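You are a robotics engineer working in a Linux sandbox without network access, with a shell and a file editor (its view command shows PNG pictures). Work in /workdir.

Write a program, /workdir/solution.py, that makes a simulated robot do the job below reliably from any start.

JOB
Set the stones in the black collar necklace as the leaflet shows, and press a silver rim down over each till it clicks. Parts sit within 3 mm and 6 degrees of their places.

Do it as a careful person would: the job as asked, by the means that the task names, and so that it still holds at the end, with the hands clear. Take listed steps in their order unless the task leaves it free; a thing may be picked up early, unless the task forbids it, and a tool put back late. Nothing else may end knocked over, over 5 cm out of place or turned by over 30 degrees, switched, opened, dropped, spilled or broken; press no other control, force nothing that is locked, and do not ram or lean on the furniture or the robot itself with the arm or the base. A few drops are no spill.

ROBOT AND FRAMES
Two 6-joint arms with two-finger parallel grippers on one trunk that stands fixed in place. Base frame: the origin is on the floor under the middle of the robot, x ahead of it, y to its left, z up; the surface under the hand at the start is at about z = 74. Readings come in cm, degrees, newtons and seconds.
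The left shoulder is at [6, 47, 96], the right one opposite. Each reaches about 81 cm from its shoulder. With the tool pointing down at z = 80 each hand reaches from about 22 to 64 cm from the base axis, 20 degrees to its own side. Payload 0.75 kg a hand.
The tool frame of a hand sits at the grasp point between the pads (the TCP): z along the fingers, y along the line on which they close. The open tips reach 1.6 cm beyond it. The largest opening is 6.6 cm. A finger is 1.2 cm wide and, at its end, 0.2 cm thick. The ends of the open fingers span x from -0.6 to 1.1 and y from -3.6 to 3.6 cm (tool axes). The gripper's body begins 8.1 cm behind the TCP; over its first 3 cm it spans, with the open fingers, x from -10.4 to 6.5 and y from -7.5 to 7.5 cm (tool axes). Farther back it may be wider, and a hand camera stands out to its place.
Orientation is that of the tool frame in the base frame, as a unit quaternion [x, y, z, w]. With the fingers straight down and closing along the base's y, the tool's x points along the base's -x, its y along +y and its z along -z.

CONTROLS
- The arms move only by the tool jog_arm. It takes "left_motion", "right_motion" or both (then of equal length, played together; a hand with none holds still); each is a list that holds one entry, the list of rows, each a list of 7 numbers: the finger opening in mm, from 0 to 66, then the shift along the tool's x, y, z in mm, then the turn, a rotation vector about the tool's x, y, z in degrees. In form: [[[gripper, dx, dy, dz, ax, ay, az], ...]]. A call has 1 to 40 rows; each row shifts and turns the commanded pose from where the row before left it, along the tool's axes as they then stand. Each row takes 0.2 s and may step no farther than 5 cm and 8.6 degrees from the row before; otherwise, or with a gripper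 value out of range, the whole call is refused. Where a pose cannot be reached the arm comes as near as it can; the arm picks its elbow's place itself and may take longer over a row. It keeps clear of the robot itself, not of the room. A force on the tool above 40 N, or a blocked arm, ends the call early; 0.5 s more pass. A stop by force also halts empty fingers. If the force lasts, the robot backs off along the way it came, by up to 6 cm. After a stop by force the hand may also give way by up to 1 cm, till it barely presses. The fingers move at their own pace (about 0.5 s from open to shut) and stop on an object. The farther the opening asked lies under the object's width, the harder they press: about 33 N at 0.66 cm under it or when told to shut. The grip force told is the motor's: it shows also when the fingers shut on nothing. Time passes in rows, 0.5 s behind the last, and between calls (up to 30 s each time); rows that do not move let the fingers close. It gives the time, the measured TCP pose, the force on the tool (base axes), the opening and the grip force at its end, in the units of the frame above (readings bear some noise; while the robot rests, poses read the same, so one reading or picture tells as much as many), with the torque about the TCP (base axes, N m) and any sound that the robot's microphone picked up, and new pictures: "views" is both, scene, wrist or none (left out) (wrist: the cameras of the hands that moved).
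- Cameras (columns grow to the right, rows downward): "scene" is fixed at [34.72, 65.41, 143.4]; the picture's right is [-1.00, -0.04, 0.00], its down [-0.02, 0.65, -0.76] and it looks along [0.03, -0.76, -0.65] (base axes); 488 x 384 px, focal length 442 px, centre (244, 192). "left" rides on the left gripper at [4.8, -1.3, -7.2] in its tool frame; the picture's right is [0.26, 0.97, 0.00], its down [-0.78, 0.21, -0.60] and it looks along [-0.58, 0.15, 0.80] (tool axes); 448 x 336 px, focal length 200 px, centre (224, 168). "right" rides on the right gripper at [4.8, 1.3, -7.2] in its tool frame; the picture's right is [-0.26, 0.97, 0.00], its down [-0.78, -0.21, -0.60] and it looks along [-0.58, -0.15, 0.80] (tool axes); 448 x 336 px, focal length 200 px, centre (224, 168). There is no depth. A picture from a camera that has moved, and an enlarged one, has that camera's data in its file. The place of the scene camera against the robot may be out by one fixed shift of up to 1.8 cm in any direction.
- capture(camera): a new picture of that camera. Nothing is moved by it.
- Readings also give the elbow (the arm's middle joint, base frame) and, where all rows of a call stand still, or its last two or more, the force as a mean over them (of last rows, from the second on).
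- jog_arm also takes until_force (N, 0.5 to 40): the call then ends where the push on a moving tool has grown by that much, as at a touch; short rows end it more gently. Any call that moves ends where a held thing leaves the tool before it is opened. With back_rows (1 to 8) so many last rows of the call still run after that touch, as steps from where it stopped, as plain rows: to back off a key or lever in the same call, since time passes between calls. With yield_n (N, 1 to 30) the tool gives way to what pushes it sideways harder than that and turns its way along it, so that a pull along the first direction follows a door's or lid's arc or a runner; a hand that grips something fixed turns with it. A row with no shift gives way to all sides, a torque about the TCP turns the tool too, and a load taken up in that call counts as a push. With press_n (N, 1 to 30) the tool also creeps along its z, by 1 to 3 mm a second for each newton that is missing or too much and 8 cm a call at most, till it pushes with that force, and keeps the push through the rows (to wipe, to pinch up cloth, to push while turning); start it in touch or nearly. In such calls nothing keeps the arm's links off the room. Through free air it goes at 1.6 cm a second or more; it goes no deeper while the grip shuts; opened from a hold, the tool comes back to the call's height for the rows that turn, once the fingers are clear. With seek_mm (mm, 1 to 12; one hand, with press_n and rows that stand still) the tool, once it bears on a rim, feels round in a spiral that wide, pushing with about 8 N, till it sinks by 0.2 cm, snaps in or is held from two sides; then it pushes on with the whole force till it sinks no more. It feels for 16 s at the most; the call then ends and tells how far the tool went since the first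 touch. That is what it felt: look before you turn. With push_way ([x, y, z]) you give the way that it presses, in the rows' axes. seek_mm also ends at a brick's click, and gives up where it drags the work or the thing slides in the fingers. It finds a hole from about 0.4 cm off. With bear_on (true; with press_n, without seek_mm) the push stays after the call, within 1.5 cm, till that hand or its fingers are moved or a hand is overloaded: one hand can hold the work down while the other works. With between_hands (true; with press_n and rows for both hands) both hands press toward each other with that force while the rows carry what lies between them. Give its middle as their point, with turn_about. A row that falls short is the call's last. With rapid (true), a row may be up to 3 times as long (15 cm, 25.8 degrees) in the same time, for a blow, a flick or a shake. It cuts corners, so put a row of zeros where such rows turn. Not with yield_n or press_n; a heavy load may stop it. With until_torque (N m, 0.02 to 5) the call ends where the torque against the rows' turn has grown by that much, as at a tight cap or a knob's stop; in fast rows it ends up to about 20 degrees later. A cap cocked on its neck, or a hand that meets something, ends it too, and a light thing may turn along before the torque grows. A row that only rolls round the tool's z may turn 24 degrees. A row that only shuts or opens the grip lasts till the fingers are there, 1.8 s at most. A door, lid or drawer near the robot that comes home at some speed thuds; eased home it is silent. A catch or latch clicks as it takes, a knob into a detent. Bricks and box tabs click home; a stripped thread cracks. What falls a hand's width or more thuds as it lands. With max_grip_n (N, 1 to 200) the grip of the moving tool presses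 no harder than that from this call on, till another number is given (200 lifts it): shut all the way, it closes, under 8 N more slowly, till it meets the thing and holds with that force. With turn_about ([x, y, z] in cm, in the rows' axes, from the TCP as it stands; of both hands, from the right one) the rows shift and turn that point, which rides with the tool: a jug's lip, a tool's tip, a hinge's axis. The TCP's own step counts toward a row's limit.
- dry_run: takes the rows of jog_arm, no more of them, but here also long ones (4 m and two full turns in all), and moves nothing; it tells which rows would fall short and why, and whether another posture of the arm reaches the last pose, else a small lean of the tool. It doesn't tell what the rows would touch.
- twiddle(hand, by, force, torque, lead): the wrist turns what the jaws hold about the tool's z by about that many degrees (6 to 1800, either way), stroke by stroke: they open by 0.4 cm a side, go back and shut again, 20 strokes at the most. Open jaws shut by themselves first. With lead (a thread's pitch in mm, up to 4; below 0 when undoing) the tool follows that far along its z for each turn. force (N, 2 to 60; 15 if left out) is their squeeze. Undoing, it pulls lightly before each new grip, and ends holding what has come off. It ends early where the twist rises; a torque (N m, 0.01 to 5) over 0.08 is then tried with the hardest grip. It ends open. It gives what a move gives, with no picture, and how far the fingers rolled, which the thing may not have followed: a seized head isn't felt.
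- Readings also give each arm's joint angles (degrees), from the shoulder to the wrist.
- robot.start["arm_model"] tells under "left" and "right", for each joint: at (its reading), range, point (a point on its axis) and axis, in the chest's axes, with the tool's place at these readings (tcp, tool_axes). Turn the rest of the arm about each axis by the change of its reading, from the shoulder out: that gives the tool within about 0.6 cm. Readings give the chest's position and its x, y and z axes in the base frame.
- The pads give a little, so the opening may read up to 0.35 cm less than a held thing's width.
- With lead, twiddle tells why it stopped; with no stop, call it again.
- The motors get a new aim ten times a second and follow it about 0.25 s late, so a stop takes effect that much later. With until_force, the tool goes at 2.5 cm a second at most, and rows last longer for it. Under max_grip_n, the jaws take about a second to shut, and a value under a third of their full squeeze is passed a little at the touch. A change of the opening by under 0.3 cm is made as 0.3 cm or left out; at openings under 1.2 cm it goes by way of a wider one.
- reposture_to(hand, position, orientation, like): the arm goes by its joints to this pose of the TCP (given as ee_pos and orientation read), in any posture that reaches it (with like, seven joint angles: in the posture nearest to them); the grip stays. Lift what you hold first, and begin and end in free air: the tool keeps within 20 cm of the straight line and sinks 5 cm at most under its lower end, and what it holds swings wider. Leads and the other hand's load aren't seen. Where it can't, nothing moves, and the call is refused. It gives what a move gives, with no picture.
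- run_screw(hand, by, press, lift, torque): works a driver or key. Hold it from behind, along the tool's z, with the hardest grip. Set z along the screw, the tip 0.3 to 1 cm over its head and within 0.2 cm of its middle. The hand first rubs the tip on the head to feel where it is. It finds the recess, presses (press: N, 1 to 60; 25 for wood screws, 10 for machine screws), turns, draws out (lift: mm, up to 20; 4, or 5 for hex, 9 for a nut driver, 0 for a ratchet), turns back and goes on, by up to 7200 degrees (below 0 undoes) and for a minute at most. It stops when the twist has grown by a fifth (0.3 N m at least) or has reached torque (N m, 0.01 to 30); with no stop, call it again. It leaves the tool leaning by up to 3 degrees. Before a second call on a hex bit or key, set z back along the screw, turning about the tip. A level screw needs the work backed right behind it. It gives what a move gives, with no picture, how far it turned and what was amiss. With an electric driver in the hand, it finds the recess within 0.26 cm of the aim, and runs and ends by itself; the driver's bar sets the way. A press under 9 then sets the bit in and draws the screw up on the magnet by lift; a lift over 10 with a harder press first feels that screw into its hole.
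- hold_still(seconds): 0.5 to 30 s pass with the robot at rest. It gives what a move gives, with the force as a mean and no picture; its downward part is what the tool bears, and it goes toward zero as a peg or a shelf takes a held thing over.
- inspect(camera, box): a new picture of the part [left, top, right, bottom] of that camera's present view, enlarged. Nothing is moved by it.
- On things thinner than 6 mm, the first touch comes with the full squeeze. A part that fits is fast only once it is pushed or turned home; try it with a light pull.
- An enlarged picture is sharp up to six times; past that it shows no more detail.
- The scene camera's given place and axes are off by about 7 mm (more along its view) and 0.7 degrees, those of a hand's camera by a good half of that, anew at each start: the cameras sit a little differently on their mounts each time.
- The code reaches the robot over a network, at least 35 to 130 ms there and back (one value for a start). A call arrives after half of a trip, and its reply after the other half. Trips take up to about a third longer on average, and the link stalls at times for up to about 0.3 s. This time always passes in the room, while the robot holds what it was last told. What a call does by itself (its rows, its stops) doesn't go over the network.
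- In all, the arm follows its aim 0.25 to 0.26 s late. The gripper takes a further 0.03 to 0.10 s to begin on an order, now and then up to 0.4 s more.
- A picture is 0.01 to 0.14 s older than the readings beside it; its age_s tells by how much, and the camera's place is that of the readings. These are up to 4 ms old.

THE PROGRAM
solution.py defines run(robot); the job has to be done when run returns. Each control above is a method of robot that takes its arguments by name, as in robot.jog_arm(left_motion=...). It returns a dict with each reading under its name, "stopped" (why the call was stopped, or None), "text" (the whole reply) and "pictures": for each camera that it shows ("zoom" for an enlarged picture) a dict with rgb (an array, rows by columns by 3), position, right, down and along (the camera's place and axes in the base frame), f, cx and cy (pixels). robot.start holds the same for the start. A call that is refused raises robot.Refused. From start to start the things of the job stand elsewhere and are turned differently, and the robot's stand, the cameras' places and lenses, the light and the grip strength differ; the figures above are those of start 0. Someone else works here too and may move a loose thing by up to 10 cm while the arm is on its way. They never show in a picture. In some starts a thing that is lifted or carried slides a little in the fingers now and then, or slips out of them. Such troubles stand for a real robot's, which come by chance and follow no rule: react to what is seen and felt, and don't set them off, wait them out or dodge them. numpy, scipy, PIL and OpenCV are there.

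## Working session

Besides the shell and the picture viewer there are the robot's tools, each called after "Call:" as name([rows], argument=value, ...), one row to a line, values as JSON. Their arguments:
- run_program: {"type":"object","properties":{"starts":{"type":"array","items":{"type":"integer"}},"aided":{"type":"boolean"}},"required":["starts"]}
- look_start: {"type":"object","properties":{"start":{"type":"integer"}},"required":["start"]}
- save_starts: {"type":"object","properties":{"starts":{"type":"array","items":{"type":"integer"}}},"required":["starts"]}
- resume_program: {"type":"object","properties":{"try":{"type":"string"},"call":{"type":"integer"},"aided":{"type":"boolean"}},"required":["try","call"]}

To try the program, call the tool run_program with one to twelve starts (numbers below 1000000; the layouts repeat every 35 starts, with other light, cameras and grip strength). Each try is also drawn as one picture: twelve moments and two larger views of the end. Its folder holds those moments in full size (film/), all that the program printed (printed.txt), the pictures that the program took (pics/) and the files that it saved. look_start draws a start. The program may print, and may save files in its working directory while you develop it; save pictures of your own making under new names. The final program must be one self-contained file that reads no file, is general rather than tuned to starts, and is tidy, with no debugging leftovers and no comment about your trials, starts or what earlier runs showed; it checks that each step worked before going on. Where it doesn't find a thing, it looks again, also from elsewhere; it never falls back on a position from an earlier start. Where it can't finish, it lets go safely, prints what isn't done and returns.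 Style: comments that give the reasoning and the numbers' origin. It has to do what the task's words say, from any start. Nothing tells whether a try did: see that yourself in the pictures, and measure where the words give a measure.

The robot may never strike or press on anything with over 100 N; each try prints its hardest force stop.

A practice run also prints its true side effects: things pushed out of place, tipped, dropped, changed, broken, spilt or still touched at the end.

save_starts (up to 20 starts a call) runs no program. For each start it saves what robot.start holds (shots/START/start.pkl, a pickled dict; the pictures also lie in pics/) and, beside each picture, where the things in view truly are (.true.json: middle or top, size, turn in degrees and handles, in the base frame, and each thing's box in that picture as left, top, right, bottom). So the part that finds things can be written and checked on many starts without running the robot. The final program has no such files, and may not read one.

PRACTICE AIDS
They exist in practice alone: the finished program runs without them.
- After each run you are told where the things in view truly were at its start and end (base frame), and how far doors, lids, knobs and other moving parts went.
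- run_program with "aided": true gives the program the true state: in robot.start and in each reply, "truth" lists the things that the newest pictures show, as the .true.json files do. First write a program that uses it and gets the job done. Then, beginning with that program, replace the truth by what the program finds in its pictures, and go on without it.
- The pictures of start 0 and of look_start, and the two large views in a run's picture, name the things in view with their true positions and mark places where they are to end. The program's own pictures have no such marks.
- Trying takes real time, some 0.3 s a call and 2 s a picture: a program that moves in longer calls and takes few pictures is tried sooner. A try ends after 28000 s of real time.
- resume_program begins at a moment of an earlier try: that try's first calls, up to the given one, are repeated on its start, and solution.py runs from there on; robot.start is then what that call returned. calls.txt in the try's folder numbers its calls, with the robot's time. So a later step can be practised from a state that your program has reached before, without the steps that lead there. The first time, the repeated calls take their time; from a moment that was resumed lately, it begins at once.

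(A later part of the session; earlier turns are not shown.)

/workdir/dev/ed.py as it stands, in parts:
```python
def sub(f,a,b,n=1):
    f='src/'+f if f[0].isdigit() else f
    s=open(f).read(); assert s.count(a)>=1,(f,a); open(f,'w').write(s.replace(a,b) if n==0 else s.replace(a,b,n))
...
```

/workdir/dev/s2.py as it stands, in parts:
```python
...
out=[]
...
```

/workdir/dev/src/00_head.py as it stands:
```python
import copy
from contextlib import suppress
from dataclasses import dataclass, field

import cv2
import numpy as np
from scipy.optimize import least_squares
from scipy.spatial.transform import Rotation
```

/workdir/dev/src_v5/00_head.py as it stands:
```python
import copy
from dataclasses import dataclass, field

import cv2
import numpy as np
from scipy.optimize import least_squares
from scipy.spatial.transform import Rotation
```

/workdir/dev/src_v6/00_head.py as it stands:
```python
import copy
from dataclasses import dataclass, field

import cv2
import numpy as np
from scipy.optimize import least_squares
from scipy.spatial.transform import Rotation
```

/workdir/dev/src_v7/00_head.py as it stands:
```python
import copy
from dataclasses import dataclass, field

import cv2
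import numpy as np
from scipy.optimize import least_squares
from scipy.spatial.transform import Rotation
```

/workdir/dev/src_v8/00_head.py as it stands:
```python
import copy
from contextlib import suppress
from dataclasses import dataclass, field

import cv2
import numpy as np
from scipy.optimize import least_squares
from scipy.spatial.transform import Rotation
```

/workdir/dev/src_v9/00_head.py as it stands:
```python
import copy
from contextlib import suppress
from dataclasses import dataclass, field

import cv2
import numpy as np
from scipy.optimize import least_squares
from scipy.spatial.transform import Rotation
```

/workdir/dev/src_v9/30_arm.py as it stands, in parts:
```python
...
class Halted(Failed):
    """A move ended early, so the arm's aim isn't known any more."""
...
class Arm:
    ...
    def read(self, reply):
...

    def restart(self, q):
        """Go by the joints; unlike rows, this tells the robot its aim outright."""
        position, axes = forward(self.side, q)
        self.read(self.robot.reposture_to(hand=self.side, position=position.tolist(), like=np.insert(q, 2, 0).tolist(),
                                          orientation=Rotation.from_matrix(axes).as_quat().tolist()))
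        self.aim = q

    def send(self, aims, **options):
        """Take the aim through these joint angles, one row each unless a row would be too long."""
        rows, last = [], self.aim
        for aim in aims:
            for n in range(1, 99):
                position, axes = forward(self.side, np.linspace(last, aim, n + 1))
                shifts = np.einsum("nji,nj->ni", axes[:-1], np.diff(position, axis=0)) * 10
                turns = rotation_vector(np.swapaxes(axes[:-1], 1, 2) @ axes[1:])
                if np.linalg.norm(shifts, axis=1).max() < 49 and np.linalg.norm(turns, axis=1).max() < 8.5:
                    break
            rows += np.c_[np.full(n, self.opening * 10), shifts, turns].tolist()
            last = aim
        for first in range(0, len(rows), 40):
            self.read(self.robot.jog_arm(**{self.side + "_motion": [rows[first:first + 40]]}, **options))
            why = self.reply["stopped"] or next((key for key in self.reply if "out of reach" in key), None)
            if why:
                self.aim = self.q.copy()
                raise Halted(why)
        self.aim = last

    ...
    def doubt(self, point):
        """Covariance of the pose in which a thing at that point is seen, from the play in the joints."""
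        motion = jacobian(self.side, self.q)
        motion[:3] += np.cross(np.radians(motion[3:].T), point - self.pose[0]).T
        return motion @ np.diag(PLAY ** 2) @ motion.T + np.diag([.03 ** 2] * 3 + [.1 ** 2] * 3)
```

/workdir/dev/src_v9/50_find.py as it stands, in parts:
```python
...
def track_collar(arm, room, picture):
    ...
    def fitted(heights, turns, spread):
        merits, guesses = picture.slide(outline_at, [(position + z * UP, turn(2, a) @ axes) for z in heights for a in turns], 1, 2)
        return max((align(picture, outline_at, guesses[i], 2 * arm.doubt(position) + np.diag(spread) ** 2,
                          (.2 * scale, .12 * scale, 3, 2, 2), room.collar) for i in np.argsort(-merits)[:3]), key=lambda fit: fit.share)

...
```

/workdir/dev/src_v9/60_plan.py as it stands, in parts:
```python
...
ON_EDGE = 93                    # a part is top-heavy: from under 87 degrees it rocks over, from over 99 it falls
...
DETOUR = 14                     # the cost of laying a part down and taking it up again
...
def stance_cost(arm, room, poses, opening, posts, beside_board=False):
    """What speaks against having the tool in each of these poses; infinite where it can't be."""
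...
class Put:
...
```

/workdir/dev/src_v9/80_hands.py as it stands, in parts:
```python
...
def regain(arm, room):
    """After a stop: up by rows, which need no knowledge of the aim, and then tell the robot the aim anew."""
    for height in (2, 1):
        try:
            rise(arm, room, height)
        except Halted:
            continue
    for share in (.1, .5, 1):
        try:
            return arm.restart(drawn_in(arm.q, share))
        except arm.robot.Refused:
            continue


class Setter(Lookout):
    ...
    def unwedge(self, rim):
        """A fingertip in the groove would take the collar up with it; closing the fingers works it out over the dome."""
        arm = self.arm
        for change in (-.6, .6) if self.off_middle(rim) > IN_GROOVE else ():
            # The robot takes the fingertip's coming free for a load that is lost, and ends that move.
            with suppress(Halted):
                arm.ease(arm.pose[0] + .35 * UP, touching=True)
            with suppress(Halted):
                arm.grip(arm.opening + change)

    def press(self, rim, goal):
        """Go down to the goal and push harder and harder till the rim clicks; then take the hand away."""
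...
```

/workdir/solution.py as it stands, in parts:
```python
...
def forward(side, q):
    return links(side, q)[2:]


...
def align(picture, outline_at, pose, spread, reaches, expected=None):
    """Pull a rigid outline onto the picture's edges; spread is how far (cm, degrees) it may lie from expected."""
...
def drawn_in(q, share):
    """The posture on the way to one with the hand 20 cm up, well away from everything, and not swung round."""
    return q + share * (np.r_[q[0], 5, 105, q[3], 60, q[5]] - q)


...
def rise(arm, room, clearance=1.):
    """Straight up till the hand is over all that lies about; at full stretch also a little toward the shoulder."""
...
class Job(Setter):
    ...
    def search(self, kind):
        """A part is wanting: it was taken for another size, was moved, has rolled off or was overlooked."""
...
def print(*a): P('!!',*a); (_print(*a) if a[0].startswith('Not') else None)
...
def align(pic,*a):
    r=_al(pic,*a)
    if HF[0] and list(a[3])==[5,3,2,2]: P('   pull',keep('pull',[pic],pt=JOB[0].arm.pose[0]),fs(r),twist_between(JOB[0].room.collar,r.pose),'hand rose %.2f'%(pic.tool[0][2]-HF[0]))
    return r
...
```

```bash
cd /workdir/dev; cat src/60_plan.py; cat build.sh
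```

```text
# ---------------------------------------------------------------- choosing a grasp
# The fingers always close level and across the part's axis. A grasp then has one angle of its own, its slant:
# the lean that the tool has when the part in it is level.
TIP_GAP = .25                   # the fingertips stay this far over the part's base, so that it can enter its cup
LEAN_RANGE = -56, 46            # beyond these the gripper's body is lower than the fingertips' ground
ON_EDGE = 93                    # a part is top-heavy: from under 87 degrees it rocks over, from over 99 it falls
HEADINGS = np.arange(0, 360, 7.5)
DETOUR = 14                     # the cost of laying a part down and taking it up again


def wrapped(degrees):
    return (degrees + 180) % 360 - 180


def slant_of(axis_in_tool):
    return np.degrees(np.arctan2(axis_in_tool[..., 0], -axis_in_tool[..., 2]))


def pad_point(limits):
    """Where the grip point goes in the tool frame: as far inside the pads as it can while, for each (lean, depth)
    of the limits, the fingertips reach no more than the depth below it."""
    x, back = (grid.ravel() for grid in np.meshgrid(np.arange(-.2, .9, .02), np.arange(0, .7, .02)))
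    inside = np.min([back, x - TIP_BACK + SLOPE_BACK * back, TIP_FRONT + SLOPE_FRONT * back - x], 0)
    worth = np.minimum(inside, .45) - .05 * (abs(x - .35) + back)
    for lean, depth in limits:
        sine, cosine = np.sin(np.radians(lean)), np.cos(np.radians(lean))
        worth -= 10 * np.maximum(back * cosine + np.maximum((x - TIP_BACK) * sine, (x - TIP_FRONT) * sine) - depth, 0)
    best = worth.argmax()
    return np.array([x[best], 0, TIP_Z - back[best]])


def flop(arm, q):
    """Near 1 where the hand's weight doesn't hold the wrist to one side of its play, so that it may swing unseen."""
    elbow, wrist, tcp, axes = links(arm.side, q)
    moment = np.cross(tcp + axes @ [-2, 0, -10] - wrist, UP)
    forearm = unit(wrist - elbow)
    about = np.stack([forearm, unit(np.cross(forearm, axes[..., 2]))])
    return np.exp(-((about * moment).sum(-1) / .8) ** 2).sum(0)


def stance_cost(arm, room, poses, opening, posts, beside_board=False):
    """What speaks against having the tool in each of these poses; infinite where it can't be."""
    q = arm.joints_for(poses)
    cost = strain(q)
    good = np.flatnonzero(np.isfinite(cost))
    if len(good):
        local = hand_points(opening)
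        body = local[:, 2] < -8
        points = poses[0][good, None] + local @ np.swapaxes(poses[1][good], 1, 2)
        gaps, height = room.gaps(points, posts), points[..., 2] - room.board_top
        board = above(room.beside_board(points), height)
        fingers = np.minimum(gaps, board if beside_board else np.inf)[:, ~body].min(1)
        hand = np.min([gaps, board, height + BOARD_THICK], 0)[:, body].min(1)
        cost[good] += np.where((fingers > -.2) & (hand > .15), 0, np.inf) + .7 * flop(arm, q[good]) \
            + 6 * np.exp(-np.maximum(fingers, -.2) / .15) + np.exp(-np.maximum(fingers, 0) / .6) \
            + 5 * np.exp(-np.maximum(hand, 0) / .5)
    return cost


def repeats(axes, part):
    """What has failed is better not done the same way again: a cost for each earlier stance within 22 degrees."""
    return sum(3 * (np.einsum("nij,ij->n", axes, before) > 2.85) for before in part.stances)


@dataclass
class Put:
    cost: float
    axes: np.ndarray
    spot: np.ndarray = None  # where the grip point is to be; None for the part's cup
    tilt: float = 0


@dataclass
class Plan:
    cost: float
    arm: Arm
    axes: np.ndarray
    pad: np.ndarray
    opening: float


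class Planner:
    """Finds how a part can be brought to a cup, or a step nearer to it."""

    def __init__(self, arms, room, part, cup):
        self.arms, self.room, self.part, self.cup, self.kind = arms, room, part, cup, part.kind
        self.lies_in = room.cup_near(part.pose[0], 1)
        self.posts = room.posts([part, self.lies_in] if self.lies_in else [part])
        self.posts_at_cup = room.posts([part, cup])
        self.spots = {}
        # What setting the part costs at best, and the arms that come near that.
        costs = [min(self.into_cup(arm, slant, pad_point([(slant, GRIP_HEIGHT - TIP_GAP)])).cost for slant in range(-36, 39, 6))
                 for arm in arms]
        self.least = min(costs)
        self.takers = [arm for arm, cost in zip(arms, costs) if cost <= self.least + 4]

    def into_cup(self, arm, slant, pad):
        if not -40 <= slant <= 40:
            return Put(np.inf, None)
        axes = tool_axes(HEADINGS, slant)
        point = grip_point(self.cup.pose(self.room.collar))
        cost = stance_cost(arm, self.room, (point - axes @ pad, axes), 2 * self.kind.radius + .3, self.posts_at_cup)
        # From about 22 degrees of lean the camera sees the cup best.
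        return Put(cost.min() + ((slant - 22) / 30) ** 2, axes[cost.argmin()])

    def free_spots(self, arm, takers):
        """A few places with nothing near, in easy reach of this arm and of one of those that take the part on."""
        if (arm, takers) not in self.spots:
            room = self.room
            grid = np.array([[x, y, 0.] for x in range(28, 58, 2) for y in range(-36, 37, 2)])
            room_round = np.min([(np.linalg.norm(grid[:, None, :2] - self.posts[:, :2], axis=2) - self.posts[:, 3]).min(1),
                                 abs(room.beside_board(grid)) + .5], 0)

            def stretch(hand):
                return (np.maximum(abs(np.linalg.norm((grid - SHOULDER[hand.side])[:, :2], axis=1) - 46) - 5, 0) / 5) ** 2

            cost = stretch(arm) + np.min([stretch(taker) for taker in takers], 0) + 60 * np.exp(-room_round / 1.1) \
                + .02 * np.linalg.norm((grid - self.part.middle)[:, :2], axis=1) + .1 * np.maximum(32 - grid[:, 0], 0)
            spots = self.spots[arm, takers] = []
            for _ in range(3):
                best = grid[cost.argmin()]
                spots.append((cost.min(), best + room.ground(best) * UP))
                cost = np.where(np.linalg.norm(grid - best, axis=1) < 7, np.inf, cost)
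        return self.spots[arm, takers]

    def onto_table(self, arm, slant, pad):
        """Lay the part flat, or nearly so that it drops flat. Where the tool can't lean far enough for that, as with
        a part that lay upside down, stand it on its edge: that leaves a quarter turn for the next grasp."""
        best = Put(np.inf, None)
        tilts = [tilt for size in (0, 10, 20, ON_EDGE, ON_EDGE + 4) for tilt in {size, -size}
                 if LEAN_RANGE[0] <= wrapped(slant + tilt) <= LEAN_RANGE[1]]
        for tilt in [tilt for tilt in tilts if abs(tilt) < 45] or tilts:
            lean, on_edge = wrapped(slant + tilt), abs(tilt) > 45
            axes = tool_axes(HEADINGS, lean)
            for spot_cost, spot in self.free_spots(arm, (arm,) if on_edge else tuple(self.takers)):
                point = spot + self.kind.rest_height(tilt) * UP
                cost = spot_cost + stance_cost(arm, self.room, (point - axes @ pad, axes), 2 * self.kind.radius + 1.2, self.posts)
                if on_edge:
                    # The next grasp comes from the side of the part's top.
                    again = tool_axes(HEADINGS + 180 * (tilt < 0), 36)
                    cost += DETOUR + abs(tilt) - ON_EDGE + stance_cost(arm, self.room, (point - again @ pad, again), 2 * self.kind.radius + 1.2, self.posts)
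                else:
                    cost += (tilt / 10) ** 2
                if DETOUR + cost.min() < best.cost:
                    best = Put(DETOUR + cost.min(), axes[cost.argmin()], point, tilt)
        return best

    def grasps(self):
        """The ways to take the part as it lies, each with its slant."""
        part, kind, room = self.part, self.kind, self.room
        level = abs(part.axis[2]) > .96
        azimuth = np.degrees(np.arctan2(part.axis[1], part.axis[0]))
        point = grip_point(part.pose)
        depth = kind.rest_height(part.tilt) - TIP_GAP + .05 * (part.tilt > 90)
        if self.lies_in and kind.hue:
            # The fingers have to close over the cup's wall, or they take the collar.
            depth = np.clip(point[2] - room.board_top - CUP_TOP - .2, .03, depth)
        for headings in [HEADINGS] if level else [azimuth + back + np.array([-6, 0, 6]) for back in (0, 180)]:
            upright = part.axis @ tool_axes(headings, 0)
            for slant in range(-180, 180, 3):
                leans = wrapped(slant - slant_of(upright))
                lean = np.median(leans)
                if not LEAN_RANGE[0] <= lean <= LEAN_RANGE[1]:
                    continue
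                # The fingertips keep off the ground here, and off it again when the part is level or on its edge.
                later = (slant, GRIP_HEIGHT - TIP_GAP) if LEAN_RANGE[0] - 20 <= slant <= LEAN_RANGE[1] + 20 else \
                    (slant - ON_EDGE * np.sign(slant), kind.radius - TIP_GAP)
                pad = pad_point([(lean, depth), later])
                axes = tool_axes(headings, leans)
                extra = (upright[:, 1] / .08) ** 2 + np.where((leans < LEAN_RANGE[0]) | (leans > LEAN_RANGE[1]), np.inf, 0)
                # From a low camera the part's distance is unsure, and caught off its middle it is squeezed out.
                extra += repeats(axes, part) + (max(-lean - 15, 0) / 8) ** 2
                for arm in self.arms:
                    for spare in (1.2, .6):
                        opening = 2 * kind.radius + spare
                        cost = extra + (1.2 - spare) * 3 + stance_cost(arm, room, (point - axes @ pad, axes), opening, self.posts,
                                                                       level and room.beside_board(point) > .4)
                        if np.isfinite(cost.min()):
                            yield slant, Plan(cost.min(), arm, axes[cost.argmin()], pad, opening)
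                        if cost.min() < 3 or not np.isfinite(strain(arm.joints_for((point - axes @ pad, axes)))).any():
                            break

    def best(self):
        """The grasp that is best together with what follows it, or None."""
        grasps = sorted(self.grasps(), key=lambda entry: entry[1].cost)
        least, best = np.inf, None
        for slant, plan in grasps:
            if plan.cost < least:
                total = plan.cost + self.into_cup(plan.arm, slant, plan.pad).cost
                least, best = (total, plan) if total < least else (least, best)
        for slant, plan in grasps:
            if plan.cost + DETOUR + self.least < least:
                total = plan.cost + self.onto_table(plan.arm, slant, plan.pad).cost + self.least
                least, best = (total, plan) if total < least else (least, best)
        if best:
            best.cost = least
        return best


def pressing(arms, room, rim, arm_out):
    """How to press on a rim's top face with both fingertips, or None. The tool always leans a little, so that it is
    known which corner of the tips bears; but not much, since a leaning wrist gives way under the push."""
    radius, posts = STONE_RADII[rim.kind.size], room.posts([rim.cup])
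    top = rim.cup.pose(room.collar, CUP_FLOOR + RIM_HEIGHT)[0]
    best = Plan(np.inf, None, None, None, 2 * radius + .12)  # the face runs from 0.15 within the radius to 0.35 beyond
    for arm in arms:
        for lean in (-15, -9, 9, 15, 21, 27, 33, 39):
            axes, corner = tool_axes(HEADINGS, lean), np.array([TIP_BACK if lean > 0 else TIP_FRONT, 0, TIP_Z])
            poses = top - axes @ corner, axes
            cost = stance_cost(arm, room, poses, best.opening, posts) + repeats(axes, rim) + (lean / 25) ** 2 + (lean < 0) \
                + .3 * np.nan_to_num(effort(arm.joints_for(poses), arm.q)) + 1.5 * (arm is not arm_out)
            if cost.min() < best.cost:
                best = Plan(cost.min(), arm, axes[cost.argmin()], corner, best.opening)
    return best if best.arm else None
#!/bin/bash
# usage: build.sh [extra.py ...]  -> /workdir/solution.py  (no extras = final program; xlog.py = logging)
cd /workdir/dev; python3 - "$@" <<'PY'
import glob,sys
fs=sorted(glob.glob('src/[0-9]*.py'))+sys.argv[1:]
open('../solution.py','w').write('\n\n\n'.join(open(f).read().strip('\n') for f in fs)+'\n')
PY
python3 -m py_compile ../solution.py && rm -rf ../__pycache__
```

```bash
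cd /workdir/dev; cat ed.py; python3 - <<'E'
from ed import *
import os
os.chdir('/workdir/dev')
s=open('src/00_head.py').read()
open('src/00_head.py','w').write('''"""Sets the seven stones in the collar's cups and presses a rim down over each, in the leaflet's order.

The arms' readings are out by more than a cup's clearance, so every fine move goes by the hand cameras: the outlines
of the known shapes are fitted to enlarged pictures that show the hand and its target together. A stone counts as set
when its colour is seen in the middle of its cup, a rim when its click is heard. Lengths are in cm, angles in degrees.
"""
'''+s)
E
grep -n "Refused" src/*.py; awk 'length>128{print FILENAME": "FNR": "length}' src/*.py
```

```text
def sub(f,a,b,n=1):
    f='src/'+f if f[0].isdigit() else f
    s=open(f).read(); assert s.count(a)>=1,(f,a); open(f,'w').write(s.replace(a,b) if n==0 else s.replace(a,b,n))
def between(f,a,b,new):
    f='src/'+f if f[0].isdigit() else f
    s=open(f).read(); i=s.index(a); j=s.index(b,i) if b else len(s); open(f,'w').write(s[:i]+new+s[j:])
src/80_hands.py:34:        except arm.robot.Refused:
src/25_shapes.py: 56: 131
src/25_shapes.py: 59: 130
src/35_room.py: 104: 129
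src/40_calibrate.py: 38: 130
src/50_find.py: 43: 131
src/50_find.py: 45: 136
src/50_find.py: 97: 131
src/50_find.py: 211: 132
src/50_find.py: 255: 129
src/60_plan.py: 137: 130
src/60_plan.py: 141: 156
src/60_plan.py: 176: 130
src/80_hands.py: 205: 131
src/90_main.py: 64: 129
```

```bash
cd /workdir/dev; python3 - <<'E'
from ed import *
# a refused or unreachable move is a failed step like any other
sub('30_arm.py','''    def restart(self, q):
        """Go by the joints; unlike rows, this tells the robot its aim outright."""
        position, axes = forward(self.side, q)
        self.read(self.robot.reposture_to(hand=self.side, position=position.tolist(), like=np.insert(q, 2, 0).tolist(),
                                          orientation=Rotation.from_matrix(axes).as_quat().tolist()))
        self.aim = q
''','''    def order(self, control, **arguments):
        try:
            self.read(control(**arguments))
        except self.robot.Refused as refusal:
            raise Halted(f"a move was refused ({refusal})") from refusal

    def restart(self, q):
        """Go by the joints; unlike rows, this tells the robot its aim outright."""
        position, axes = forward(self.side, q)
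        self.order(self.robot.reposture_to, hand=self.side, position=position.tolist(),
                   orientation=Rotation.from_matrix(axes).as_quat().tolist(), like=np.insert(q, 2, 0).tolist())
        self.aim = q
''')
sub('30_arm.py','''    def send(self, aims, **options):
        """Take the aim through these joint angles, one row each unless a row would be too long."""
''','''    def send(self, aims):
        """Take the aim through these joint angles, one row each unless a row would be too long."""
        if not np.isfinite(aims).all():
            raise Halted("out of reach")
''')
sub('30_arm.py','''            self.read(self.robot.jog_arm(**{self.side + "_motion": [rows[first:first + 40]]}, **options))''',
'''            self.order(self.robot.jog_arm, **{self.side + "_motion": [rows[first:first + 40]]})''')
sub('80_hands.py','''        try:
            rise(arm, room, height)
        except Halted:
            continue
    for share in (.1, .5, 1):
        try:
            return arm.restart(drawn_in(arm.q, share))
        except arm.robot.Refused:
            continue
''','''        with suppress(Halted):
            rise(arm, room, height)
    for share in (.1, .5, 1):
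        with suppress(Halted):
            return arm.restart(drawn_in(arm.q, share))
''')
sub('60_plan.py','''        best = Put(np.inf, None)
        tilts =''','''        best, opening = Put(np.inf, None), 2 * self.kind.radius + 1.2
        tilts =''')
sub('60_plan.py','''(point - axes @ pad, axes), 2 * self.kind.radius + 1.2, self.posts)
                if on_edge''','''(point - axes @ pad, axes), opening, self.posts)
                if on_edge''')
sub('60_plan.py','''                    cost += DETOUR + abs(tilt) - ON_EDGE + stance_cost(arm, self.room, (point - again @ pad, again), 2 * self.kind.radius + 1.2, self.posts)''',
'''                    cost += DETOUR + abs(tilt) - ON_EDGE \\
                        + stance_cost(arm, self.room, (point - again @ pad, again), opening, self.posts)''')
sub('50_find.py','''        return max((align(picture, outline_at, guesses[i], 2 * arm.doubt(position) + np.diag(spread) ** 2,
                          (.2 * scale, .12 * scale, 3, 2, 2), room.collar) for i in np.argsort(-merits)[:3]), key=lambda fit: fit.share)''',
'''        fits = [align(picture, outline_at, guesses[i], 2 * arm.doubt(position) + np.diag(spread) ** 2,
                      (.2 * scale, .12 * scale, 3, 2, 2), room.collar) for i in np.argsort(-merits)[:3]]
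        return max(fits, key=lambda fit: fit.share)''')
E
grep -n "\.send(" src/*.py | grep "=" | head; ./build.sh; python3 - <<'E'
import ast,re,collections
src=open('/workdir/solution.py').read(); t=ast.parse(src)
words=collections.Counter(re.findall(r'[A-Za-z_][A-Za-z_0-9]*',re.sub(r'#.*','',src)))
defs=set()
for n in ast.walk(t):
    if isinstance(n,(ast.FunctionDef,ast.ClassDef)): defs.add(n.name)
    if isinstance(n,(ast.Import,ast.ImportFrom)): defs|={a.asname or a.name for a in n.names}
    if isinstance(n,ast.Attribute) and isinstance(n.ctx,ast.Store): defs.add(n.attr)
for n in t.body:
    if isinstance(n,ast.Assign): defs|={x.id for tg in n.targets for x in ast.walk(tg) if isinstance(x,ast.Name)}
print('once only:',[d for d in defs if words[d]<2])
for f in ast.walk(t):
    if isinstance(f,ast.FunctionDef):
        st={x.id for x in ast.walk(f) if isinstance(x,ast.Name) and isinstance(x.ctx,ast.Store)}|{a.arg for a in f.args.args}
        ld={x.id for x in ast.walk(f) if isinstance(x,ast.Name) and isinstance(x.ctx,ast.Load)}
        u=st-ld-{'_','self'}
        if u: print(f.name,u)
print([l for l in src.splitlines() if re.search(r'\b(trial|debug|run \d|start \d|open\(|TODO)\b',l)])
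E
wc -l ../solution.py; grep -n "Refused" ../runs/*/printed.txt | head -3; grep -n "Refused" /workdir/dev/*.py | head
```

```text
once only: []
slanting {'q'}
[]
2183 ../solution.py
../runs/004_start12/printed.txt:10:['Refused', 'start']
../runs/009_start12/printed.txt:21:    raise Refused(got["refused"])
../runs/009_start12/printed.txt:22:Refused: row 1 steps farther than a row can; nothing moved
/workdir/dev/xlog.py:117:    def __init__(s,r): s.r=r; s.start=r.start; s.Refused=r.Refused
```

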